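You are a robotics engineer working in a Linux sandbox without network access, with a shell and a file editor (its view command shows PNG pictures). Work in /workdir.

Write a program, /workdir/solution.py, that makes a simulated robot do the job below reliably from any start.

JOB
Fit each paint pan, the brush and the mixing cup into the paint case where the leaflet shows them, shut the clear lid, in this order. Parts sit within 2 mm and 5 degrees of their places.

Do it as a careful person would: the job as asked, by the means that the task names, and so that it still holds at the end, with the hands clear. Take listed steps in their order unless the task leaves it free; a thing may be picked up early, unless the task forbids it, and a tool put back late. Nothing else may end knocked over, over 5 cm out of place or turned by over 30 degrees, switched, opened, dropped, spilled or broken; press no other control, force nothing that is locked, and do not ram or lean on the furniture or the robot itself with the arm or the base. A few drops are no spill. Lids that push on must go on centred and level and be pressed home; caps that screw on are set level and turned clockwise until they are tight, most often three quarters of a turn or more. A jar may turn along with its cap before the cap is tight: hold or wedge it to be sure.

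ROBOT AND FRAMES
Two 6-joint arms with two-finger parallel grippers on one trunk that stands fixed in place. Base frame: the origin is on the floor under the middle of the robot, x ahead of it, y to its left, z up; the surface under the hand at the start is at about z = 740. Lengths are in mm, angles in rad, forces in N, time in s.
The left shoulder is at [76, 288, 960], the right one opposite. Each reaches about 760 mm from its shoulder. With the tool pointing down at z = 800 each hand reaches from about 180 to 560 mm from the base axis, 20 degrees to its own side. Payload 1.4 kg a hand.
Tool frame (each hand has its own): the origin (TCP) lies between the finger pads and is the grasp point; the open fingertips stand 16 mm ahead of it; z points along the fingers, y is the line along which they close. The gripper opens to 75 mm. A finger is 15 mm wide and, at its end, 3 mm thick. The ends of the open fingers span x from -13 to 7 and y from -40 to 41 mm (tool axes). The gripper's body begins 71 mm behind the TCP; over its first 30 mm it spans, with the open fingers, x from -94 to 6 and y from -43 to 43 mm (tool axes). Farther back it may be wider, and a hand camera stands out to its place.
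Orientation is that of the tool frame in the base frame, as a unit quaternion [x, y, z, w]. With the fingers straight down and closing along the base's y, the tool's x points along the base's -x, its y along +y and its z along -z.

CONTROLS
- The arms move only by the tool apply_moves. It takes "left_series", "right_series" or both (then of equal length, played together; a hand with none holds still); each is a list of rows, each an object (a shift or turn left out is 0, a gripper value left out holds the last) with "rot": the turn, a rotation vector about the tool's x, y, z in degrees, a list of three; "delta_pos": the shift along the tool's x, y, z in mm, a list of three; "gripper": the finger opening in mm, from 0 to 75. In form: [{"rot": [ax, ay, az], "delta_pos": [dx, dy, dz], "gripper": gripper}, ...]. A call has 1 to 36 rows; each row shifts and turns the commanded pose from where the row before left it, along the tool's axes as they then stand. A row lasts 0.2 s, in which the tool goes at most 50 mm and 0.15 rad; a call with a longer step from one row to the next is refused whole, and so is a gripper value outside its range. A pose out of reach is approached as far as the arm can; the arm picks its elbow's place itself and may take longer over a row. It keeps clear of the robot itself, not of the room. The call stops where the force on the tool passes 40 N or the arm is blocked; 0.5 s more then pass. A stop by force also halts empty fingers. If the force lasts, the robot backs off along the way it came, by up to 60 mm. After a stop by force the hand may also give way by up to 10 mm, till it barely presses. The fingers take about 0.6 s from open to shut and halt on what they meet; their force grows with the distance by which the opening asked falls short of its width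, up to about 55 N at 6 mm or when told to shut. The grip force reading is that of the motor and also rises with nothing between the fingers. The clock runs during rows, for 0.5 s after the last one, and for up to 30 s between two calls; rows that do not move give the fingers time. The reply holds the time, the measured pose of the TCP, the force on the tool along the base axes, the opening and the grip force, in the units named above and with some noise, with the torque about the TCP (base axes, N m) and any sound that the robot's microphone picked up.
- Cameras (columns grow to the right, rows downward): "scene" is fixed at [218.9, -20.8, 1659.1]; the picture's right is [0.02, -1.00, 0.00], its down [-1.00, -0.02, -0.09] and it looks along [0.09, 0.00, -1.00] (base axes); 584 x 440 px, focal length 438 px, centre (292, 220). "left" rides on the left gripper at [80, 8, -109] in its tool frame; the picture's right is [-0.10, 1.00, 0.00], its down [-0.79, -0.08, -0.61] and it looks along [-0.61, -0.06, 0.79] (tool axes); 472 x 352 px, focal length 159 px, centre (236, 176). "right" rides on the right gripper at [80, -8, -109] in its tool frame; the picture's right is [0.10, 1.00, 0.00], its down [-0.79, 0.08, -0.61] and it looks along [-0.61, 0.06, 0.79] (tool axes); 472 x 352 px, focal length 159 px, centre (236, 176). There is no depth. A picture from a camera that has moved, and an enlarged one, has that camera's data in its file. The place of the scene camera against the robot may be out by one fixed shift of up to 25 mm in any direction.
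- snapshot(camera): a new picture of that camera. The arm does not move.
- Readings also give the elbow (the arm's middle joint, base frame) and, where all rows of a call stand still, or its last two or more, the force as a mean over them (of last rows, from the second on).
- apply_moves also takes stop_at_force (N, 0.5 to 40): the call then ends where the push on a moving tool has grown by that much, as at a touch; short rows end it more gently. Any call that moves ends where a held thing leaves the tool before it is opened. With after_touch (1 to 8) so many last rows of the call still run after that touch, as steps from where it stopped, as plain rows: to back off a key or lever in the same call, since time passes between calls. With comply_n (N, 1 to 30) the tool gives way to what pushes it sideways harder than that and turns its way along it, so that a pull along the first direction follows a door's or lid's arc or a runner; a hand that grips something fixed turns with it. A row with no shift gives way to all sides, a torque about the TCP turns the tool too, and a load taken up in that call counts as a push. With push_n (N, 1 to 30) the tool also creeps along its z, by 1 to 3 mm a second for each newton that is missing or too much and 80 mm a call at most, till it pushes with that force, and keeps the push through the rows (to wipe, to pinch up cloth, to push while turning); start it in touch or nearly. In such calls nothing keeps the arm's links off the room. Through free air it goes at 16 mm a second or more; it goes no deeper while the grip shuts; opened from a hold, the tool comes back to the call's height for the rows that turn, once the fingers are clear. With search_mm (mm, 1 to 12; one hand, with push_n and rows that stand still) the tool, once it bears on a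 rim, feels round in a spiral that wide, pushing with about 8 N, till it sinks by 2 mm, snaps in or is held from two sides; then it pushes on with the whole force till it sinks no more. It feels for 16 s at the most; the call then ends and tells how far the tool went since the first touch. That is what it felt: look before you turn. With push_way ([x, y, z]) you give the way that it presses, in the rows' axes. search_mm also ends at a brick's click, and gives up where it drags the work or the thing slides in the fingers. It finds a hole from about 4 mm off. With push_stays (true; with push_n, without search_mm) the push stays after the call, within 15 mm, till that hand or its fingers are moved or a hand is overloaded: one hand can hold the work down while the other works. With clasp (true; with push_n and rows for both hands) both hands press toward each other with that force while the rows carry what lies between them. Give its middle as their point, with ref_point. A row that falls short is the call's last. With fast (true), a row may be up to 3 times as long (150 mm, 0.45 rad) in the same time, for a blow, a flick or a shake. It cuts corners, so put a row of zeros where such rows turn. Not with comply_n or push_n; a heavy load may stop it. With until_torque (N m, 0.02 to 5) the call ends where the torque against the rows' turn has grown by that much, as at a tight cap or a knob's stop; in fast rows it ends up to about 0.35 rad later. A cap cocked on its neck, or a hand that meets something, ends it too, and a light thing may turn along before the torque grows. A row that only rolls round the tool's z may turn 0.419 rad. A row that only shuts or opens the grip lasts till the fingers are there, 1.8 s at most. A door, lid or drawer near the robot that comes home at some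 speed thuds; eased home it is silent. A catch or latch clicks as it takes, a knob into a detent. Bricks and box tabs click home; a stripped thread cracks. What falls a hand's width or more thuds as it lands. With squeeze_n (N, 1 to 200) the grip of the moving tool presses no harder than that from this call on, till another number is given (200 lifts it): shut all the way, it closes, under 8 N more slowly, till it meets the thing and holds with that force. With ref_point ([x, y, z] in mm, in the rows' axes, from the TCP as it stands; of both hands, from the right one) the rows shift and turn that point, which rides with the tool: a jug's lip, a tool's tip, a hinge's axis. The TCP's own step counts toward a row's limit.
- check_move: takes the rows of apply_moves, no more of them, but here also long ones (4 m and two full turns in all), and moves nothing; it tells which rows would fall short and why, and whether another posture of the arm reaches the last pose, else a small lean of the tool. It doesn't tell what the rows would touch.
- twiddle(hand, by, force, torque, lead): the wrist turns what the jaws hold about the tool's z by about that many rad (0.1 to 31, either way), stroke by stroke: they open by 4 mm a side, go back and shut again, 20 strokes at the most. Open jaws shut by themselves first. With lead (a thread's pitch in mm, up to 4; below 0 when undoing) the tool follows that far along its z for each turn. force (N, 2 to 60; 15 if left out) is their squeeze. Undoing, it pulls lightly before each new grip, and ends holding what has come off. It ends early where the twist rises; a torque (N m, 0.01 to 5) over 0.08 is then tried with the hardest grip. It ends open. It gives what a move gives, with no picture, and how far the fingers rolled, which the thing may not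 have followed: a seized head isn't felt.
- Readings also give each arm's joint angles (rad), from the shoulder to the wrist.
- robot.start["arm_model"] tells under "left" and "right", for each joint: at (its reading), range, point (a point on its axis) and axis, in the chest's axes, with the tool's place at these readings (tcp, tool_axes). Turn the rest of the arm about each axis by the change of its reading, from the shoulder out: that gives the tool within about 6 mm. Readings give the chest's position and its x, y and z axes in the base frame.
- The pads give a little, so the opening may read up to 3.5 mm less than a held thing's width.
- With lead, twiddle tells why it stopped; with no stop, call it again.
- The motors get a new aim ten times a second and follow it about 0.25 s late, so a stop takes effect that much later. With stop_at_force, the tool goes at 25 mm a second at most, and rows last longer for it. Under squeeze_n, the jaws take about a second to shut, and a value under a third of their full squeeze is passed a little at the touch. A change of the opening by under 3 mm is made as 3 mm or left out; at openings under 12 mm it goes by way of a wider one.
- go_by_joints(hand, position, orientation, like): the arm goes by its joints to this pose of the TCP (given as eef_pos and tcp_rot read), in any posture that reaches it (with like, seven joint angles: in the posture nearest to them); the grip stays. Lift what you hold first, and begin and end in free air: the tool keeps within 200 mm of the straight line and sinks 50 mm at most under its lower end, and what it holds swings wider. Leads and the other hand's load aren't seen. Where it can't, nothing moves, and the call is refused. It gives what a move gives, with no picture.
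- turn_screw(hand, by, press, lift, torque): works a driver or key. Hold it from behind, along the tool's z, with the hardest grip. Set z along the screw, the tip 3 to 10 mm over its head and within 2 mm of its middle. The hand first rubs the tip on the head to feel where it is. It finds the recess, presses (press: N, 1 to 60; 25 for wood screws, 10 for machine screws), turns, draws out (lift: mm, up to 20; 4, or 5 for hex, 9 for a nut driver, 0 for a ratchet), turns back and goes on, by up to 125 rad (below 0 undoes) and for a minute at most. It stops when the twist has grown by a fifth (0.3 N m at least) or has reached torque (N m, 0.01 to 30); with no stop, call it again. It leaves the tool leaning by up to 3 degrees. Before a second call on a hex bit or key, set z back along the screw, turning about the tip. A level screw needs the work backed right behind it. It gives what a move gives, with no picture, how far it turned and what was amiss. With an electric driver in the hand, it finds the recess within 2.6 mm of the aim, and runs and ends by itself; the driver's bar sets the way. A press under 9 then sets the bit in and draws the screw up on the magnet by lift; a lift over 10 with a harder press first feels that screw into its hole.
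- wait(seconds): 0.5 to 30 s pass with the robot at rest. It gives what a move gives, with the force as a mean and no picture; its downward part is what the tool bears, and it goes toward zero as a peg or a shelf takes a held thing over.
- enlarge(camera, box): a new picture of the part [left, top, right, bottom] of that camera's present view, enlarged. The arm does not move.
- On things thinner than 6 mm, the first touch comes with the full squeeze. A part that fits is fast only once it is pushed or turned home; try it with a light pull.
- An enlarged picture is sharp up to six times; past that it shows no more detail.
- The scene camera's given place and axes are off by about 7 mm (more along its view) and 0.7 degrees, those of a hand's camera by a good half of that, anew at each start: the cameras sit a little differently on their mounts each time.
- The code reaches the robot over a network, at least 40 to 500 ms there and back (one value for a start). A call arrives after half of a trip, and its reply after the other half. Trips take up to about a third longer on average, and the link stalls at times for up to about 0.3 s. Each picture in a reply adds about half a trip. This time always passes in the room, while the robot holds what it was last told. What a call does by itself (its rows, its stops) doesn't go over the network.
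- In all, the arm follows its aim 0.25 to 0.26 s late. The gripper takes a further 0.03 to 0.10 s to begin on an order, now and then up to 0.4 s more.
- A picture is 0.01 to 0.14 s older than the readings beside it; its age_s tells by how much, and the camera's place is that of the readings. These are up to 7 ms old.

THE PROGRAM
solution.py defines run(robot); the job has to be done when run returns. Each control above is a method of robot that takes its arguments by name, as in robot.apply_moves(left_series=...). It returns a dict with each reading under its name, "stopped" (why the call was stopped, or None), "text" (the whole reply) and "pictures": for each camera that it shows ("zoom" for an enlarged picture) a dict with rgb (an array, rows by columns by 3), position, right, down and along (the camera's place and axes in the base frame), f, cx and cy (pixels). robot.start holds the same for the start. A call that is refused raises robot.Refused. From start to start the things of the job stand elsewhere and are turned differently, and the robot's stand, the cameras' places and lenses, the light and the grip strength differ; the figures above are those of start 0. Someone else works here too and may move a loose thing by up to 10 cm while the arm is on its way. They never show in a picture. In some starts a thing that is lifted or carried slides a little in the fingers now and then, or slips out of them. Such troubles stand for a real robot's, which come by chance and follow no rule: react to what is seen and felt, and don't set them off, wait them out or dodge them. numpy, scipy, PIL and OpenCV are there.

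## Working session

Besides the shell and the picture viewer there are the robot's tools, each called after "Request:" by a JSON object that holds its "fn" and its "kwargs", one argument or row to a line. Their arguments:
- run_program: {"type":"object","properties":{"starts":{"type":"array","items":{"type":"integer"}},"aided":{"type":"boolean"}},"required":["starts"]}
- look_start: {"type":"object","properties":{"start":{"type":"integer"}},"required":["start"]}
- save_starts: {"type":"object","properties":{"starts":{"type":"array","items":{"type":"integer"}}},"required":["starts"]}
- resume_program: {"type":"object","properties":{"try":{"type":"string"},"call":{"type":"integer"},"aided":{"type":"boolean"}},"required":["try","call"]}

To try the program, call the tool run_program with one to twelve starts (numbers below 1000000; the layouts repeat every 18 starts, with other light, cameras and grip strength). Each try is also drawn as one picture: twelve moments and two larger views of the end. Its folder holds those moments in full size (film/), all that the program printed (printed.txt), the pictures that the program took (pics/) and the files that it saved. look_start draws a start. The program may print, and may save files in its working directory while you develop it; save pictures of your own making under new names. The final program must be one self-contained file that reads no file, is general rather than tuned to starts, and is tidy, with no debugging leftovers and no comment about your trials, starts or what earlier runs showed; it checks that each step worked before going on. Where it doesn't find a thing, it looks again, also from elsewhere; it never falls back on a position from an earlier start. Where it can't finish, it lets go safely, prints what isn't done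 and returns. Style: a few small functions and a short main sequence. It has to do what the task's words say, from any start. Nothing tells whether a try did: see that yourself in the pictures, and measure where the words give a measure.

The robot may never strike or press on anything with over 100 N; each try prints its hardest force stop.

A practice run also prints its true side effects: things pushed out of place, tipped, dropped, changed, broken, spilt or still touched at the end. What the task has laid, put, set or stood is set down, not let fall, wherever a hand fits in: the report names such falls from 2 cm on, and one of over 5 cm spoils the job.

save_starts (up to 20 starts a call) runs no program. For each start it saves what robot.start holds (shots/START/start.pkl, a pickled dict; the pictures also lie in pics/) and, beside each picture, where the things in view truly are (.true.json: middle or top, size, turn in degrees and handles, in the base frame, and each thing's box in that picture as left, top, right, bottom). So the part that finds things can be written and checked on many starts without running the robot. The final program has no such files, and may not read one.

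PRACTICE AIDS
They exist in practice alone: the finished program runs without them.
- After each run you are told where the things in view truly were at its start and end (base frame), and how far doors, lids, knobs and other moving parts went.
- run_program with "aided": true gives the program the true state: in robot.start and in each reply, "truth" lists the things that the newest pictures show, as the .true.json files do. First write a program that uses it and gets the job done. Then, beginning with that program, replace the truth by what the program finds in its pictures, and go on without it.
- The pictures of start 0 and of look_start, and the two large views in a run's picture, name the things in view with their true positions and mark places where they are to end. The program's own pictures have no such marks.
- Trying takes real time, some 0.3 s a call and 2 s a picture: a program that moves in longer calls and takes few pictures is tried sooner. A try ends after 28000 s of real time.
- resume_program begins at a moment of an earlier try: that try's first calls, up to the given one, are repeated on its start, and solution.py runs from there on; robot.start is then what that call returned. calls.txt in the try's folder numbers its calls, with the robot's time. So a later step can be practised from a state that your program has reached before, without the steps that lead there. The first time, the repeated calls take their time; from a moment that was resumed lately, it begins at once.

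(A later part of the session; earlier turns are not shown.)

```bash
cd /workdir && ls && ls src dev runs && wc -l src/*.py dev/*.py && cat src/1_geometry.py src/2_views.py
```

```text
dev
pics
runs
shots
solution.py
src
start0
view
dev:
S.py
base.py
cal1.pkl
case_views.pkl
e1.py
e2.py
e3.py
e4.py
e5.py
e6.py
e7.py
hook.py
kin.py
lg.py
mont.py
rect.py
sv.pkl
t_cal.py
t_case.py
t_col.py
t_cup.py
t_find.py
t_g.py
t_h.py
t_kin.py
t_leaf.py
t_lid.py
t_pan.py
t_r2.py
t_r3.py
t_reach.py
t_rest.py
t_spot.py
tile.py
vis.py

runs:
002_start1
003_start0
004_start0
005_start1
006_start1
007_start0
008_start0
009_start0
010_start0
011_start0
012_start0
013_start0
013_start17

src:
1_geometry.py
2_views.py
3_things.py
4_arm.py
5_bench.py
6_survey.py
  141 src/1_geometry.py
  114 src/2_views.py
  214 src/3_things.py
  227 src/4_arm.py
  165 src/5_bench.py
   52 src/6_survey.py
   65 dev/S.py
   58 dev/base.py
   13 dev/e1.py
   47 dev/e2.py
   22 dev/e3.py
   23 dev/e4.py
   16 dev/e5.py
   40 dev/e6.py
   12 dev/e7.py
   58 dev/hook.py
  106 dev/kin.py
   20 dev/lg.py
   20 dev/mont.py
   28 dev/rect.py
   40 dev/t_cal.py
   45 dev/t_case.py
   16 dev/t_col.py
   31 dev/t_cup.py
   19 dev/t_find.py
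   18 dev/t_g.py
   21 dev/t_h.py
   25 dev/t_kin.py
   14 dev/t_leaf.py
   15 dev/t_lid.py
   45 dev/t_pan.py
   18 dev/t_r2.py
    7 dev/t_r3.py
   18 dev/t_reach.py
   24 dev/t_rest.py
   18 dev/t_spot.py
   15 dev/tile.py
   57 dev/vis.py
 1887 total
"""Fits the paint pans, the brush and the mixing cup into the paint case and shuts its lid.

Places are kept in the case's frame: origin in the middle of its rim, x toward the hinge, z up.
The case is also the target by which each hand camera corrects its arm's readings.
"""
import functools
import itertools
from typing import Callable, NamedTuple

import cv2
import numpy as np
from scipy.optimize import linear_sum_assignment
from scipy.spatial.transform import Rotation

X, Y, Z = np.eye(3)
DEG = np.pi / 180
RANDOM = np.random.default_rng(0)


class Trouble(Exception):
    """A step that did not work."""


# ---------------------------------------------------------------- geometry

def norm(v):
    return float(np.linalg.norm(v))


def cross(a, b):
    return np.array([a[1] * b[2] - a[2] * b[1], a[2] * b[0] - a[0] * b[2], a[0] * b[1] - a[1] * b[0]])


def rot(vector):
    return cv2.Rodrigues(np.asarray(vector, float))[0]


def rotvec(R):
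    return Rotation.from_matrix(R).as_rotvec()


def pose(p=(0, 0, 0), R=np.eye(3)):
    T = np.eye(4)
    T[:3, :3], T[:3, 3] = R, p
    return T


def inv(T):
    return pose(-T[:3, :3].T @ T[:3, 3], T[:3, :3].T)


def put(T, points):
    return np.asarray(points, float) @ T[:3, :3].T + T[:3, 3]


def nudge(x):
    """The pose for a shift and a turn, given as six numbers."""
    return pose(x[:3], rot(x[3:6]))


def twist(T):
    return np.r_[T[:3, 3], rotvec(T[:3, :3])]


def spread(shift, height, tilt, yaw):
    """Covariance of a pose from its doubts in mm and degrees."""
    return np.diag(np.square([shift, shift, height, tilt * DEG, tilt * DEG, yaw * DEG]))


def wrap(angle, period=2 * np.pi):
    return (angle + period / 2) % period - period / 2


def angle_about(axis, a, b):
    return np.arctan2(axis @ cross(a, b), a @ b - (axis @ a) * (axis @ b))


def heading(T):
    return np.arctan2(T[1, 0], T[0, 0])


def grid(xs, ys, zs):
    return np.array(list(itertools.product(xs, ys, zs)), float)


def tilt_of(T):
    return np.arccos(np.clip(T[2, 2], -1, 1))


def downward(yaw=0.0, lean=0.0):
    """Tool axes: fingers down, turned by yaw, then leaning about the line along which they close."""
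    return rot(Z * yaw) @ rot(-Y * lean) @ np.diag([-1.0, 1.0, -1.0])


class Chain:
    """Kinematics of one arm in the base frame."""
    JOINTS = [0, 1, 3, 4, 5, 6]

    def __init__(self, model, chest):
        self.at = np.array(model["at"])[self.JOINTS]
        self.range = np.array(model["range"])[self.JOINTS]
        self.point = np.array(model["point"])[self.JOINTS] + chest
        self.axis = np.array([np.divide(model["axis"][j], norm(model["axis"][j])) for j in self.JOINTS])
        self.tool = pose(np.add(model["tcp"], chest), Rotation.from_matrix(np.transpose(model["tool_axes"])).as_matrix())
        self.wrist = self.point[5] + self.axis[5] * ((self.point[4] - self.point[5]) @ self.axis[5])

    def links(self, q):
        turns = (rot(a * d) for a, d in zip(self.axis, q - self.at))
        return list(itertools.accumulate((pose(p - R @ p, R) for p, R in zip(self.point, turns)), np.matmul))

    def forward(self, q):
        return self.links(q)[-1] @ self.tool

    def jacobian(self, q):
        links = self.links(q)
        tcp = put(links[-1], self.tool[:3, 3])
        axes = [L[:3, :3] @ a for L, a in zip(links, self.axis)]
        return np.array([np.r_[cross(a, tcp - put(L, p)), a] for L, a, p in zip(links, axes, self.point)]).T

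    def solve(self, T):
        """Joint angles for a tool pose, or None where the arm is too short."""
        a, p, n = self.axis, self.point, self.axis[1]
        M = T @ inv(self.tool)
        wrist = put(M, self.wrist)
        waist = angle_about(a[0], self.wrist - p[0], wrist - p[0])
        back = rot(-a[0] * waist)
        wrist, R = back @ (wrist - p[0]) + p[0], back @ M[:3, :3]
        c, s = n @ a[5], n @ cross(a[4], a[5])
        swing = np.sign(s) * np.arcsin(np.clip(n @ R @ a[5] / np.hypot(c, s), -1, 1)) - np.arctan(c / s)
        pitch = angle_about(n, rot(a[4] * swing) @ a[5], R @ a[5])
        span = wrist - rot(n * pitch) @ (self.wrist - p[3]) - p[1]
        upper, fore = p[2] - p[1], p[3] - p[2]
        cosine = (span @ span - upper @ upper - fore @ fore) / (2 * norm(upper) * norm(fore))
        if abs(cosine) >= 1:
            return None
        bend = angle_about(n, upper, fore)
        elbow = np.sign(bend) * np.arccos(cosine) - bend
        shoulder = angle_about(n, upper + rot(n * elbow) @ fore, span)
        roll = angle_about(a[5], a[4], (rot(n * pitch) @ rot(a[4] * swing)).T @ R @ a[4])
        middle = self.range.mean(1)
        return middle + wrap(self.at + [waist, shoulder, elbow, pitch - shoulder - elbow, swing, roll] - middle)


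# ---------------------------------------------------------------- pictures

def edge(a, b, dark, step=2.0, trim=1.5):
    """Rows of point, direction and way to the dark side along a straight edge."""
    a, d = np.array(a, float), np.subtract(b, a)
    shares = np.linspace(trim, norm(d) - trim, max(2, int(norm(d) / step))) / norm(d)
    return np.array([[a + s * d, d / norm(d), dark] for s in shares])


def frame(x0, x1, y0, y1, z, sign, step=2.0):
    """Edges of a level rectangle that is bright inside (sign 1) or outside (-1)."""
    return np.concatenate([edge((x, y0, z), (x, y1, z), s * sign * X, step) for x, s in ((x0, -1), (x1, 1))]
                          + [edge((x0, y, z), (x1, y, z), s * sign * Y, step) for y, s in ((y0, -1), (y1, 1))])


def ring(centre, radius, sign, n=48):
    angles = np.arange(n) * 2 * np.pi / n
    out = np.column_stack([np.cos(angles), np.sin(angles), np.zeros(n)])
    return np.stack([centre + radius * out, np.cross(Z, out), sign * out], 1)


def sample(image, uv, outside=0):
    return cv2.remap(image, uv.astype("f4"), None, cv2.INTER_LINEAR, borderValue=outside)


class View:
    """A picture with its camera's pose, and a mask of what in it is not hidden."""

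    def __init__(self, picture, camera):
        self.rgb, self.camera = cv2.GaussianBlur(picture["rgb"].astype("f4"), (0, 0), 0.6), camera
        self.f, self.centre = picture["f"], np.array([picture["cx"], picture["cy"]]) - 0.5
        self.free = np.ones(self.rgb.shape[:2], "f4")
        self.free[:3] = self.free[-3:] = self.free[:, :3] = self.free[:, -3:] = 0
        r, g, b = self.rgb.transpose(2, 0, 1)
        total = r + g + b + 30
        self.tone = {"white": self.rgb.min(2), "blue": 400 * (b - r) / total, "purple": 500 * (np.minimum(r, b) - g) / total,
                     "teal": 200 * (g + b - 2 * r) / total, "red": 200 * (2 * r - g - b) / total}

    def pixels(self, points):
        P = put(inv(self.camera), points)
        return self.f * P[..., :2] / np.maximum(P[..., 2:], 1.0) + self.centre

    def on_plane(self, uv, z):
        rays = np.column_stack([(np.atleast_2d(uv) - self.centre) / self.f, np.ones(len(np.atleast_2d(uv)))])
        rays = rays @ self.camera[:3, :3].T
        return self.camera[:3, 3] + rays * ((z - self.camera[2, 3]) / np.minimum(rays[:, 2:], -1e-3))

    def shows(self, points, free=None):
        return sample(self.free if free is None else free, self.pixels(points)[None])[0] > 0.99

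    def without(self, bodies, free=None):
        """The mask less what these convex bodies cover."""
        free = (self.free if free is None else free).copy()
        for points in bodies:
            if put(inv(self.camera), points)[:, 2].min() > 5:
                cv2.fillConvexPoly(free, cv2.convexHull(self.pixels(points).round().astype("i4")), 0)
        return free

    def steps(self, tone, T, edges, reach, free):
        """For each edge point the picture's normal and how far off the step from bright to dark lies."""
        P = put(T, edges[:, 0])
        uv = self.pixels(P)
        along = self.pixels(P + 0.1 * edges[:, 1] @ T[:3, :3].T) - uv
        along /= np.maximum(np.linalg.norm(along, axis=1), 1e-9)[:, None]
        n = along[:, ::-1] * [1, -1]
        n *= np.sign(((self.pixels(P + 0.1 * edges[:, 2] @ T[:3, :3].T) - uv) * n).sum(1))[:, None]
        ks = np.arange(-int(reach) - 2, int(reach) + 3)
        line = uv[:, None] + ks[None, :, None] * n[:, None]
        profile = sum(sample(self.tone[tone], line + s * along[:, None]) for s in (-1, 0, 1)) / 3
        slope = (profile[:, :-2] - profile[:, 2:]) / 2
        mid = slope[:, 1:-1]
        peak = (mid >= slope[:, :-2]) & (mid >= slope[:, 2:]) & (mid > 4)
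        i, k = np.arange(len(P)), np.argmax(peak * mid * np.exp(-(ks[2:-2] / reach) ** 2), 1)
        a, b, c = slope[i, k], slope[i, k + 1], slope[i, k + 2]
        offset = ks[k + 2] + 0.5 * (a - c) / np.minimum(a - 2 * b + c, -1e-6)
        seen = self.shows(P, free)
        return n[seen], np.where(peak[i, k], offset, 99.0)[seen], edges[seen, 0]

    def fit(self, tone, guess, edges, doubt, reaches, start=None, free=None):
        """Pose at which the edges lie on the picture's, the share of them that do, and its covariance."""
        x = np.r_[np.zeros(6) if start is None else twist(inv(guess) @ start), 0.0]
        prior = np.diag([0, 0, 0, 0, 0, 0, 20.0])
        prior[:6, :6] = np.linalg.inv(doubt)
        for reach in reaches:
            T = guess @ nudge(x)
            n, offset, points = self.steps(tone, T, edges(inv(T) @ self.camera[:, 3]), max(2, reach), free)
            if len(n) < 16:
                return guess, 0.0, doubt
            uv = self.pixels(put(T, points))
            moved = [self.pixels(put(guess @ nudge(x[:6] + 1e-4 * d), points)) for d in np.eye(6)]
            J = np.column_stack([((m - uv) * n).sum(1) * 1e4 for m in moved] + [np.ones(len(n))])
            offset, step = offset - x[6], np.zeros(7)
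            for k in range(2, 7):
                weight = (offset < 50) / (1 + ((offset - J @ step) * k / reach) ** 2)
                information = (J.T * weight) @ J + prior
                step = np.linalg.solve(information, (J.T * weight) @ offset - prior @ x)
            x = x + step
        return guess @ nudge(x), np.mean(abs(offset - J @ step) < 1.0), np.linalg.inv(information)[:6, :6]

    def likely(self, image, guess, doubt, points, signs, free, n=2500):
        """The poses, best first, at which the picture's values at the points agree most with the signs."""
        xs, signs = RANDOM.multivariate_normal(np.zeros(6), doubt, n), signs - signs.mean()
        for k in range(5):
            turns = Rotation.from_rotvec(xs[:, 3:]).as_matrix()
            uv = self.pixels(put(guess, points @ turns.transpose(0, 2, 1) + xs[:, None, :3]))
            values, seen = sample(image, uv), sample(free, uv)
            values = seen * (values - (values * seen).sum(1, keepdims=True) / (seen.sum(1, keepdims=True) + 1e-6))
            scores = values @ signs / (np.linalg.norm(values, axis=1) + 10) / norm(signs)
            order = np.argsort(-scores)[:n // 25]
            best, xs = xs[order], np.repeat(xs[order], 25, 0)
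            xs[np.arange(len(xs)) % 25 > 0] += RANDOM.multivariate_normal(np.zeros(6), doubt / 3 ** (k + 1.5), len(best) * 24)
        return [guess @ nudge(x) for x in best], scores.max()
```

```bash
cd /workdir && cat src/3_things.py
```

```text
# ---------------------------------------------------------------- the paint set (mm)

TABLE, FLOOR = -16.0, -6.5
POCKETS = [pose([20.0, 98.0 - 28 * i, FLOOR], rot(Z * np.pi / 2)) for i in range(8)]
CUP_SEAT, BRUSH_SEAT = pose([-23.0, -86.0, FLOOR]), pose([-23.0, 27.2, 2.0], rot(-Z * np.pi / 2))
HOLLOWS = [(1.5, 38.5, P[1, 3] - 12.5, P[1, 3] + 12.5) for P in POCKETS] + [(-43, -4, -54, 110.5), (-43, -4, -110.5, -58)]
CASE_EDGES = np.concatenate([frame(*hollow, 0, -1, 2.5) for hollow in HOLLOWS] + [frame(-46, 46, -120, 120, 0, 1, 4)])
LID_OPEN, LID_UPRIGHT = 130 * DEG, 90 * DEG
LABEL_EDGES = frame(-88, -58, 40, 110, 12.5, 1)
COLOURS = {"red": (1.29, 0.42, 0.41), "orange": (1.5, 0.81, 0.38), "yellow": (1.58, 1.34, 0.38),
           "green": (0.43, 0.99, 0.54), "blue": (0.42, 0.61, 1.22), "purple": (0.76, 0.47, 0.99),
           "brown": (0.7, 0.5, 0.39), "black": (0.39, 0.38, 0.39), "cup": (0.28, 0.72, 0.72),
           "table": (1.0, 0.95, 0.85), "case": (0.52, 0.6, 0.72)}
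PAINTS = list(COLOURS)[:8]
PARTS = PAINTS + ["brush", "cup"]

SHEET = pose(R=rot(-Y * 60 * DEG))
SWATCHES = grid([55], -70 - 16.1 * np.arange(8), [0])
PRINTED = [(55, -70, 55, -183), (36, -68, 36, -185), (24, -68, 24, -185), (71, 73, 48, -17), (54, 80, 33, -5),
           (186, 180, 175, 120), (177, 187, 165, 130), (197, 82, 194, 55), (191, -54, 185, -80), (191, -120, 177, -183),
           (126, 121, 126, 111), (69, 160, 69, 130), (92, 195, 82, 165), (287, 195, 287, 60)]
BLANK = [(148, 195, 148, -195), (238, 195, 238, -195), (292, 40, 292, -195), (18, 195, 12, 150), (20, 100, 12, 20),
         (100, 90, 130, 85), (124, -5, 112, -42), (45, -44, 15, -36), (212, 165, 200, 120), (212, -135, 200, -185),
         (125, 178, 112, 145), (130, 50, 128, 10)]


def lid_pose(angle):
    return pose([48, 0, 0], rot(Y * angle))


def pan_edges(eye, sunk=0.0):
    """The paint's outline: its foot on the sides that face the eye, its top on the others."""
    edges = frame(-10.5, 10.5, -16.5, 16.5, 14.0, -1, 1.0)
    edges[(edges[:, 2] * (eye[:3] - edges[:, 0])).sum(1) > 0, 0, 2] = 14.7
    return edges


def cup_edges(eye, sunk=0.0):
    edges = ring(np.zeros(3), 16, 1, 72)
    edges[:, 0, 2] = np.where(edges[:, 2] @ eye[:3] > 16, 0.4 + sunk, 15.6)
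    return edges


def brush_edges(eye, sunk=0.0):
    """The outline of the red handle."""
    toward = eye[:3] * [0, 1, 1] / norm(eye[1:3])
    side, rows = cross(X, toward), []
    for x in np.arange(-37.0, 78, 2):
        radius = np.interp(x, [-39, -25, 73, 79], [4.5, 6, 6, 4])
        rows += [[x * X + s * radius * side, X, s * side] for s in (-1, 1)]
    for a in np.linspace(-0.8, 0.8, 9):
        rows.append([-39 * X + 4.5 * (toward * np.cos(a) + side * np.sin(a)), side, -X])
        rows.append([79 * X + 4 * (toward * np.cos(a) * np.sign(79 - eye[0]) + side * np.sin(a)), side, X])
    return np.array(rows)


class Kind(NamedTuple):
    """What is known of a kind of part, in its own frame."""
    low: tuple
    high: tuple
    edges: Callable
    tone: str
    patch: np.ndarray
    loose: tuple
    grips: tuple
    tip: tuple
    turns: int
    squeeze: float

    def corners(self, T, margin=0.0):
        return put(T, grid(*zip(np.subtract(self.low, margin), np.add(self.high, margin))))


PAN = Kind((-12, -18, 0), (12, 18, 15), pan_edges, "white", grid([-6, 0, 6], [-10, 0, 10], [15]),
           (1, 1, 1), ((0, 36), (90, 24)), (0, 0, 6), 2, 20)
CUP = Kind((-16, -16, 0), (16, 16, 16), cup_edges, "teal", grid([-6, 0, 6], [-6, 0, 6], [12]),
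           (1, 1, 1e-3), ((0, 32),), (0, 0, 6), 12, 10)
BRUSH = Kind((-79, -6, -6), (79, 6, 6), brush_edges, "red", grid(np.linspace(-30, 70, 9), [0], [0]),
             (1e-3, 1, 1), ((0, 12), (180, 12)), (20, 0, -3), 1, 20)


def kind_of(name):
    return {"cup": CUP, "brush": BRUSH}.get(name, PAN)


def lying(kind, xy, yaw):
    return pose([*xy[:2], TABLE - kind.low[2]], rot(Z * yaw))


def colour_costs(colour):
    """How unlike each known colour this one is, whatever the shade it lies in."""
    miss = np.log(np.asarray(colour) + 0.15) - np.log(np.array(list(COLOURS.values())) + 0.15)
    return np.linalg.norm(miss - 0.6 * miss.mean(1, keepdims=True), axis=1)


def colour_name(view, kind, T, free):
    points = put(T, kind.patch)
    around = sample(view.rgb, view.pixels(ring(T[:3, 3], 40, 1)[:, 0])[None])[0].mean(1)
    if not view.shows(points, free).any():
        return None
    colour = np.median(sample(view.rgb, view.pixels(points[view.shows(points, free)])[None])[0], 0)
    return list(COLOURS)[np.argmin(colour_costs(colour / max(np.percentile(around, 70), 60)))]


def refine(view, kind, guess, doubt, reach, free=None, sunk=0.0):
    """The part's pose by its edges, starting within reach mm of them, with its colour's name and the share that fit."""
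    scale, loose = view.f / norm(view.camera[:3, 3] - guess[:3, 3]), np.r_[1, 1, 1, kind.loose]
    reaches = np.maximum(2, reach * scale * np.array([1, 1, 0.6, 0.35, 0.2, 0.1, 0.1]))
    T, share, _ = view.fit(kind.tone, guess, lambda eye: kind.edges(eye, sunk), doubt * np.outer(loose, loose), reaches, free=free)
    colour = colour_name(view, kind, T, free)
    return T, ("brush" if kind is BRUSH and colour == "red" else colour), share


def blobs(view, free, kind):
    """Poses at which patches of about the right size and tone lie on the table, the best fitting first."""
    levels, height, least, most = {
        PAN.tone: (-np.arange(30, 150, 10), -1.5, (17, 28), (25, 38)),
        CUP.tone: ((45, 70, 95), -8, (26, 28), (40, 70)),
        BRUSH.tone: ((60, 90, 120), -10, (8, 105), (26, 140))}[kind.tone]
    tone, found = view.tone[kind.tone] * np.sign(levels[0]), []
    for level in levels:
        for outline in cv2.findContours(((tone > level) * (free > 0)).astype("u1"), cv2.RETR_LIST, cv2.CHAIN_APPROX_NONE)[0]:
            if len(outline) >= 16:
                xy = view.on_plane(outline[:, 0], height)[:, :2].astype("f4")
                centre, size, turn = cv2.minAreaRect(xy)
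                size = np.add(size, 0.7 * norm(view.camera[:3, 3] - [*centre, 0]) / view.f)
                if (least < np.sort(size)).all() and (np.sort(size) < most).all() and cv2.contourArea(xy) > 0.55 * size.prod():
                    yaw = turn * DEG + np.pi / 2 * ((size[0] > size[1]) != (kind is BRUSH))
                    found.append((norm(np.sort(size) - np.add(least, most) / 2), lying(kind, centre, yaw)))
    poses = []
    for _, T in sorted(found, key=lambda f: f[0]):
        if all(norm(T[:3, 3] - other[:3, 3]) > 12 for other in poses):
            poses.append(T)
    return poses


def bristles_first(view, T):
    """The brush's pose from that of its handle's middle: the dark end of the two is the bristles'."""
    options = [T @ pose(R=rot(Z * turn)) @ pose([-20, 0, 0]) for turn in (0, np.pi)]
    across = grid([-68, -65, -62], np.arange(-12, 13), [0])
    light = [sample(view.tone["white"], view.pixels(put(P, across))[None]).reshape(3, -1).mean(0) + 20 for P in options]
    return options[np.argmin([row[7:-7].min() / min(row[:3].mean(), row[-3:].mean()) for row in light])]


def spot(view, free):
    """The parts that the view shows lying on the table: name -> (pose, pixels to a mm)."""
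    found = {}
    for kind in (PAN, CUP, BRUSH):
        for T in blobs(view, free, kind):
            T = bristles_first(view, T) if kind is BRUSH else T
            T, name, share = refine(view, kind, T, spread(3, 1, 0.5, 5), 4, free)
            sharpness = view.f / norm(view.camera[:3, 3] - T[:3, 3])
            if name in PARTS and kind_of(name) is kind and share > max(0.75, found.get(name, (0, 0, 0))[2]):
                found[name] = (lying(kind, T[:3, 3], heading(T)), sharpness, share)
    return {name: entry[:2] for name, entry in found.items()}


def find_case(view, doubt, free):
    """Where the case seems to lie in a view whose camera pose is in doubt, with covariance, or None."""
    scale = view.f / norm(view.camera[:3, 3])
    starts, reach = [np.eye(4)], min(3 * np.sqrt(doubt[:3, :3].diagonal().max()), 6) + 1
    if reach > 6:
        inside = grid(np.linspace(-36, 33, 4), np.linspace(-102, 102, 9), [0])
        outside = np.r_[grid([-56, 58], np.linspace(-80, 80, 8), [0]), grid(np.linspace(-30, 30, 5), [-128, 128], [0])]
        signs = np.r_[np.ones(len(inside)), -np.ones(len(outside))]
        blue = cv2.GaussianBlur(view.tone["blue"], (0, 0), 5 * scale)
        starts = view.likely(blue, np.eye(4), doubt, np.r_[inside, outside], signs, free)[0][:60:2]
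    best = (None, 0.0, None)
    for start in starts:
        reaches = np.maximum(2, reach * scale * np.array([1, 1, 0.7, 0.5, 0.3, 0.1, 0.1]))
        best = max(best, view.fit("white", np.eye(4), lambda eye: CASE_EDGES, doubt, reaches, start, free), key=lambda f: f[1])
        if best[1] > 0.85:
            break
    enough = best[1] > 0.6 and view.shows(put(best[0], CASE_EDGES[:, 0]), free).sum() > 100
    return (best[0], best[2]) if enough else None


def find_lid(view):
    """The lid's angle by its purple label, or None."""
    inside = grid([-85, -73, -61], np.linspace(44, 106, 8), [12.5])
    outside = np.r_[grid([-93, -53], np.linspace(44, 106, 8), [12.5]), grid([-80, -66], [35, 115], [12.5])]
    angles, scores = np.arange(0, 132) * DEG, []
    for angle in angles:
        a, b = (sample(view.tone["purple"], view.pixels(put(lid_pose(angle), points))[None])[0] for points in (inside, outside))
        scores.append(np.percentile(a, 35) - np.percentile(b, 75) + 0.2 * (a.mean() - b.mean()))
    T, share, _ = view.fit("purple", lid_pose(angles[np.argmax(scores)]), lambda eye: LABEL_EDGES,
                           np.diag(np.square([0.3, 1, 0.1, 1e-4, 4 * DEG, 1e-4])), (8, 5, 3, 2))
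    return rotvec(T[:3, :3])[1] if max(scores) > 12 and share > 0.45 else None


def find_leaflet(view):
    """The pose of the leaflet's foot, by where its print is dark and where blank, and how well that agrees."""
    dark, blank = (np.concatenate([edge((*s[:2], 0), (*s[2:], 0), Z, 8, 0)[:, 0] for s in strokes]) for strokes in (PRINTED, BLANK))
    points, signs = put(SHEET, np.r_[dark, blank]), np.r_[-np.ones(len(dark)), np.ones(len(blank))]
    T = pose([150, 0, TABLE])
    scale = view.f / norm(view.camera[:3, 3] - [200, 0, 80])
    for blur, doubt, n in ((5, spread(70, 2, 0.3, 8), 15000), (2, spread(3, 2, 0.4, 1), 1000)):
        poses, score = view.likely(cv2.GaussianBlur(view.tone["white"], (0, 0), blur * scale), T, doubt, points, signs, view.free, n)
        T = poses[0]
    return T, score


def read_leaflet(view, T):
    """The colours in the leaflet's view from above, left to right, or None if they don't show plainly."""
    places = put(T @ SHEET, SWATCHES[:, None] + grid([-5, 0, 5], [-2, 0, 2], [0]))
    paper = put(T @ SHEET, grid([90, 98, 146], np.linspace(-70, -185, 6), [0]))
    if not view.shows(places.reshape(-1, 3)).all():
        return None
    light = np.median(sample(view.rgb, view.pixels(paper)[None]))
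    costs = np.array([colour_costs(colour / light)[:8] for colour in np.median(sample(view.rgb, view.pixels(places)), 1) * 1.5])
    order = linear_sum_assignment(costs)[1]
    return [PAINTS[i] for i in order] if (order == costs.argmin(1)).all() else None
```

```bash
cd /workdir && cat src/4_arm.py
```

```text
# ---------------------------------------------------------------- an arm

def hand_bodies(opening):
    """The fingers, the gripper's body and its motor as convex bodies in the tool frame."""
    fingers = [np.r_[grid([-8, 7.5], [s * (opening / 2 - 0.5), s * (opening / 2 + 4.5)], [16.5]),
                     grid([-90, 8], [s * (opening / 2 - 0.5), s * (opening / 2 + 23)], [-63])] for s in (-1, 1)]
    return fingers + [grid([-108, 8], [-62, 62], [-95, -60]), grid([-75, -10], [-32, 32], [-120, -95])]


@functools.cache
def hand_points(opening):
    """Points on the fingers, the body, the wrist and the camera in the tool frame, and the extra room each needs."""
    rows, half = [], max(43, opening / 2 + 24)
    for z in (16, 12, 6, 0, -7, -14, -24, -34, -44, -54):
        back, thick = np.interp(z, [-54, -44, -34, 16], [-97, -72, -57, -7]), np.interp(z, [-63, -24, -4, 16], [22, 12, 6.5, 3.5])
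        rows.append(grid(np.linspace(back, 6.5, 3 - int(back / 14)), np.outer([-1, 1], [opening / 2, opening / 2 + thick]).ravel(), [z]))
    rows += [grid(np.linspace(-105, 7, 8), np.linspace(-half, half, 6), [-62, -95]),
             grid([70, 88, 105], [-24, 0, 24], [-140, -105]), grid([10, 30, 50], [-12, 12], [-120])]
    rows += [ring(np.array([-44, 0, z]), 32 if z > -200 else 50, 1, 10)[:, 0] for z in range(-115, -290, -25)]
    points = np.concatenate(rows)
    return points, np.clip(-0.06 * points[:, 2], 0, 5)


def camera_pose(picture):
    axes = np.column_stack([picture["right"], picture["down"], picture["along"]])
    return pose(picture["position"], Rotation.from_matrix(axes).as_matrix())


class Arm:
    """One arm, with a running estimate of how its true pose differs from its readings."""
    BASE, OFFSET, SAG, PLAY, MOUNT, LOCAL = (slice(0, 4), slice(4, 10), slice(10, 14), slice(14, 17),
                                             slice(17, 20), slice(20, 26))
    DOUBT = np.r_[8, 8, 3, np.r_[1, 1, 1.5, 1.5, 2.5, 2.5, 2.5, 0.7, 0.7, 2, 3, [0.15] * 3, [0.5] * 3, [0.12] * 6] * DEG]
    SPARE = np.array([[0.1, -0.1], [0.1, -0.1], [0.55, -0.1], [0.1, -0.1], [0.1, -0.1], [0.1, -0.1]])

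    def __init__(self, robot, side, origin):
        self.robot, self.side, self.origin = robot, side, np.array(origin, float)
        self.sign, self.parked, self.visited = 1 if side == "left" else -1, False, []
        self.chain = Chain(robot.start["arm_model"][side], robot.start["chest position"])
        self.fix, self.doubt = np.zeros(26), np.diag(self.DOUBT ** 2)
        self.note(robot.start)
        self.command, self.looked_from, self.way = self.read, self.q, np.ones(6)
        self.mount = inv(self.read) @ camera_pose(robot.start["pictures"][side])
        self.lag = {way: way * np.array([0.35, 1.1, 0.6, 0.6, 0.6, 0.5]) * DEG for way in (-1, 1)}

    def note(self, reply):
        value = lambda name: reply[f"{self.side}_{name}"]
        self.read = pose(value("eef_pos"), Rotation.from_quat(value("tcp_rot")).as_matrix())
        self.opening, self.reply = value("opening"), reply
        q = np.array(value("joint angles"))[Chain.JOINTS]
        J, T = self.chain.jacobian(q), self.chain.forward(q)
        miss = np.r_[self.read[:3, 3] - T[:3, 3], rotvec(self.read[:3, :3] @ T[:3, :3].T)]
        weight = np.array([4e-5] * 3 + [1] * 3)
        self.q = q + np.linalg.solve((J.T * weight) @ J + np.eye(6), (J.T * weight) @ miss)

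    def nearness(self, q):
        return np.exp(-(norm(q - self.looked_from) / 0.3) ** 2)

    def tool(self, q=None, fix=None, way=None):
        """The true pose of the tool at these joint readings."""
        q, fix, way = (own if given is None else given for given, own in ((q, self.q), (fix, self.fix), (way, self.way)))
        links = self.chain.links(q)
        weight_at = put(links[-1], self.chain.wrist - 50 * Z)
        true = q + fix[self.OFFSET] + fix[self.LOCAL] * self.nearness(q)
        true[:3] += fix[self.PLAY] * way[:3]
        true[1:5] += fix[self.SAG] * [(L[:3, :3] @ a) @ cross(Z, weight_at - put(L, p)) / 300 for L, a, p
                                      in zip(links[1:5], self.chain.axis[1:5], self.chain.point[1:5])]
        return pose(fix[:3], rot(Z * fix[3])) @ pose(-self.origin) @ self.chain.forward(true)

    def camera(self, fix=None):
        return self.tool(fix=fix) @ self.mount @ pose(R=rot((self.fix if fix is None else fix)[self.MOUNT]))

    def joints(self, T, way=None):
        """Joint readings at which the tool truly has this pose, or None if that is out of easy reach."""
        asked = pose(self.origin) @ T
        q = self.chain.solve(asked)
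        q = self.chain.solve(pose([-25, 0, 0]) @ asked) if q is None else q
        for _ in range(3):
            if q is not None:
                q = self.chain.solve(self.chain.forward(q) @ inv(self.tool(q, way=way)) @ T)
        return q if self.easy(q) else None

    def easy(self, q, spare=1.0):
        low, high = (self.chain.range + spare * self.SPARE).T
        return q is not None and (low < q).all() and (q < high).all()

    def bearing(self, point):
        return np.arctan2(*(point + self.origin - self.chain.point[0])[1::-1])

    def line(self, a, b):
        """Joint angles on the way from a to b, along which the tool's height changes evenly if it can."""
        shares = np.linspace(0, 1, int(abs(b - a).max() / 0.035) + 2)[1:]
        heights = np.interp(shares, [0, 1], [self.chain.forward(q)[2, 3] for q in (a, b)])
        plain, level = [a + (b - a) * s for s in shares], []
        for q, height in zip(plain, heights):
            T = self.chain.forward(q)
            level.append(self.chain.solve(pose(Z * (height - T[2, 3])) @ T))
            if not self.easy(level[-1], 0.6):
                return plain
        return level

    def send(self, aims, extra=(), **options):
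        """Commands these joint angles one after the other."""
        rows, self.heard = [], ""
        for aim in aims:
            T = self.chain.forward(aim)
            step, self.command = twist(inv(self.command) @ T), T
            n = int(max(norm(step[:3]) / 45, norm(step[3:]) / 0.14)) + 1
            rows += [{"delta_pos": (step[:3] @ rot(step[3:] * k / n) / n).tolist(), "rot": (step[3:] / n / DEG).tolist()}
                     for k in range(n)]
        rows += extra
        for first in range(0, len(rows), 36):
            self.note(self.robot.apply_moves(**{f"{self.side}_series": rows[first:first + 36]}, **options))
            self.heard += self.reply["text"]
            if self.reply["stopped"]:
                why = self.reply["stopped"]
                self.resume()
                raise Trouble(f"the {self.side} arm was stopped: {why}")

    def resume(self):
        """After a stop, makes the commanded pose known again."""
        self.command, like = self.read, np.insert(self.q, 2, 0).tolist()
        try:
            self.note(self.robot.go_by_joints(hand=self.side, position=self.read[:3, 3].tolist(), like=like,
                                              orientation=Rotation.from_matrix(self.read[:3, :3]).as_quat().tolist()))
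        except self.robot.Refused:
            pass

    def travel(self, legs, learn=0.0, **options):
        """Goes along legs of (joint angles, mm a row), leading each joint by the lag that its friction gives it."""
        q, aims, slid = self.q, [], np.zeros(6)
        for goal, pace in legs:
            way = np.where(abs(goal - q) > 0.1 * DEG, np.sign(goal - q), self.way)
            lag = np.where(way > 0, self.lag[1], self.lag[-1])
            motion = self.chain.jacobian(q) @ (goal - q)
            n = int(max(norm(motion[:3]), 250 * norm(motion[3:]), 150 * abs(goal - q).max()) / pace) + 1
            aims += [q + (goal - q) * k / n + lag for k in range(int((way == self.way).all()), n + 1)]
            slid = slid * (way == self.way) + abs(goal - q)
            q, self.way = goal, way
        self.send(aims, [{}], **options)
        for way in (-1, 1):
            taught = learn * (self.way == way) * (slid > 0.5 * DEG)
            self.lag[way] += taught * np.clip(q - self.q, -DEG, DEG)

    def aim(self, T, way=None):
        q = self.joints(T, way)
        if q is None:
            raise Trouble("a pose is out of reach")
        return q

    def follow(self, poses, pace):
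        self.travel([(self.aim(T), pace) for T in poses])

    def lower(self, T, rise=12.0):
        """Comes down to a pose with a run-up for every joint, which makes the stop repeatable."""
        run = self.aim(T) - self.aim(pose(rise * Z) @ T)
        moves = abs(run) > 0.25 * DEG
        way = np.where(moves, np.sign(run), 1.0)
        low = self.aim(T, way)
        back = low - way * np.maximum(abs(run), 0.8 * DEG)
        self.travel([(back, 10), (np.where(moves, back, low), 2.5), (low, 2.5)], learn=0.4)

    def grip(self, opening, squeeze=200):
        self.send([], [{"gripper": float(opening)}, {}], squeeze_n=squeeze)
        return self.opening

    def picture(self, at=None, half=80.0):
        """A view from the hand, enlarged so that it shows half mm to each side of a point if one is given."""
        if at is None:
            picture = self.robot.snapshot(camera=self.side)["pictures"][self.side]
        else:
            whole = self.robot.start["pictures"][self.side]
            size, P = np.array(whole["rgb"].shape[1::-1]), put(inv(self.camera()), at)
            reach = size * np.clip(whole["f"] * half / max(P[2], 1) / size[0], 1 / 12, 1 / 2)
            middle = np.clip(whole["f"] * P[:2] / max(P[2], 1) + [whole["cx"], whole["cy"]], reach, size - reach)
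            picture = self.robot.enlarge(camera=self.side, box=np.r_[middle - reach, middle + reach].tolist())["pictures"]["zoom"]
        view = View(picture, self.camera())
        view.free = view.without([put(self.tool(), body) for body in hand_bodies(self.opening)])
        return view

    def calibrate(self, view, covered=()):
        """Corrects the estimate, and the view's pose, by the case if the view shows it."""
        near = self.nearness(self.q)
        fade = np.ones(26)
        fade[self.LOCAL] = near
        self.fix, self.looked_from = self.fix * fade, self.q
        self.doubt = self.doubt * np.outer(fade, fade) + np.diag((1 - fade ** 2) * self.DOUBT ** 2)
        H = self.sensitivity()
        doubt = H @ self.doubt @ H.T + spread(0.5, 0.5, 0.1, 0.1)
        found = find_case(view, doubt, view.without(covered))
        if found is None:
            return False
        view.camera, before = inv(found[0]) @ view.camera, self.fix
        for _ in range(3):
            H = self.sensitivity()
            gain = self.doubt @ H.T @ np.linalg.inv(H @ self.doubt @ H.T + found[1] + spread(0.15, 0.15, 0.03, 0.03))
            self.fix = before + gain @ (twist(view.camera @ inv(self.camera())) + H @ (self.fix - before))
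        self.doubt = self.doubt - gain @ H @ self.doubt
        return True

    def sensitivity(self):
        back = inv(self.camera())
        return np.array([twist(self.camera(self.fix + 1e-4 * d) @ back) for d in np.eye(26)]).T * 1e4

    def measure_fingers(self, views):
        """Sets the camera's place on the hand by where the open fingertips show in views from different poses."""
        tips = np.array([[6.0, s * (self.opening / 2 + 1.8), 15.5] for s in (-1, 1)])
        light, view = np.max([v.rgb.max(2) for v in views], 0), views[0]
        mount = self.mount @ pose(R=rot(self.fix[self.MOUNT]))
        dark = cv2.morphologyEx((light < 0.55 * np.median(light[:40]) + 15).astype("u1"), cv2.MORPH_OPEN, np.ones((3, 3)))
        labels, rays = cv2.connectedComponents(dark)[1], []
        for tip in tips:
            inside = put(inv(mount), tip + [-8, 0, -25])
            u, v = (view.f * inside[:2] / inside[2] + view.centre).astype(int)
            rows, columns = np.nonzero((labels == labels[v, u]) & (dark > 0))
            if len(rows) < 500:
                return False
            apex = np.array([columns[rows <= rows.min() + 2].mean(), rows.min()])
            rays.append(mount[:3, :3] @ np.r_[(apex - view.centre) / view.f, 1])
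        depths = np.linalg.lstsq(np.column_stack([-rays[0], rays[1]]), tips[1] - tips[0], rcond=None)[0]
        place = np.mean(tips - depths[:, None] * rays, 0)
        if norm(place - self.mount[:3, 3]) > 12:
            return False
        self.mount[:3, 3] = place
        return True
```

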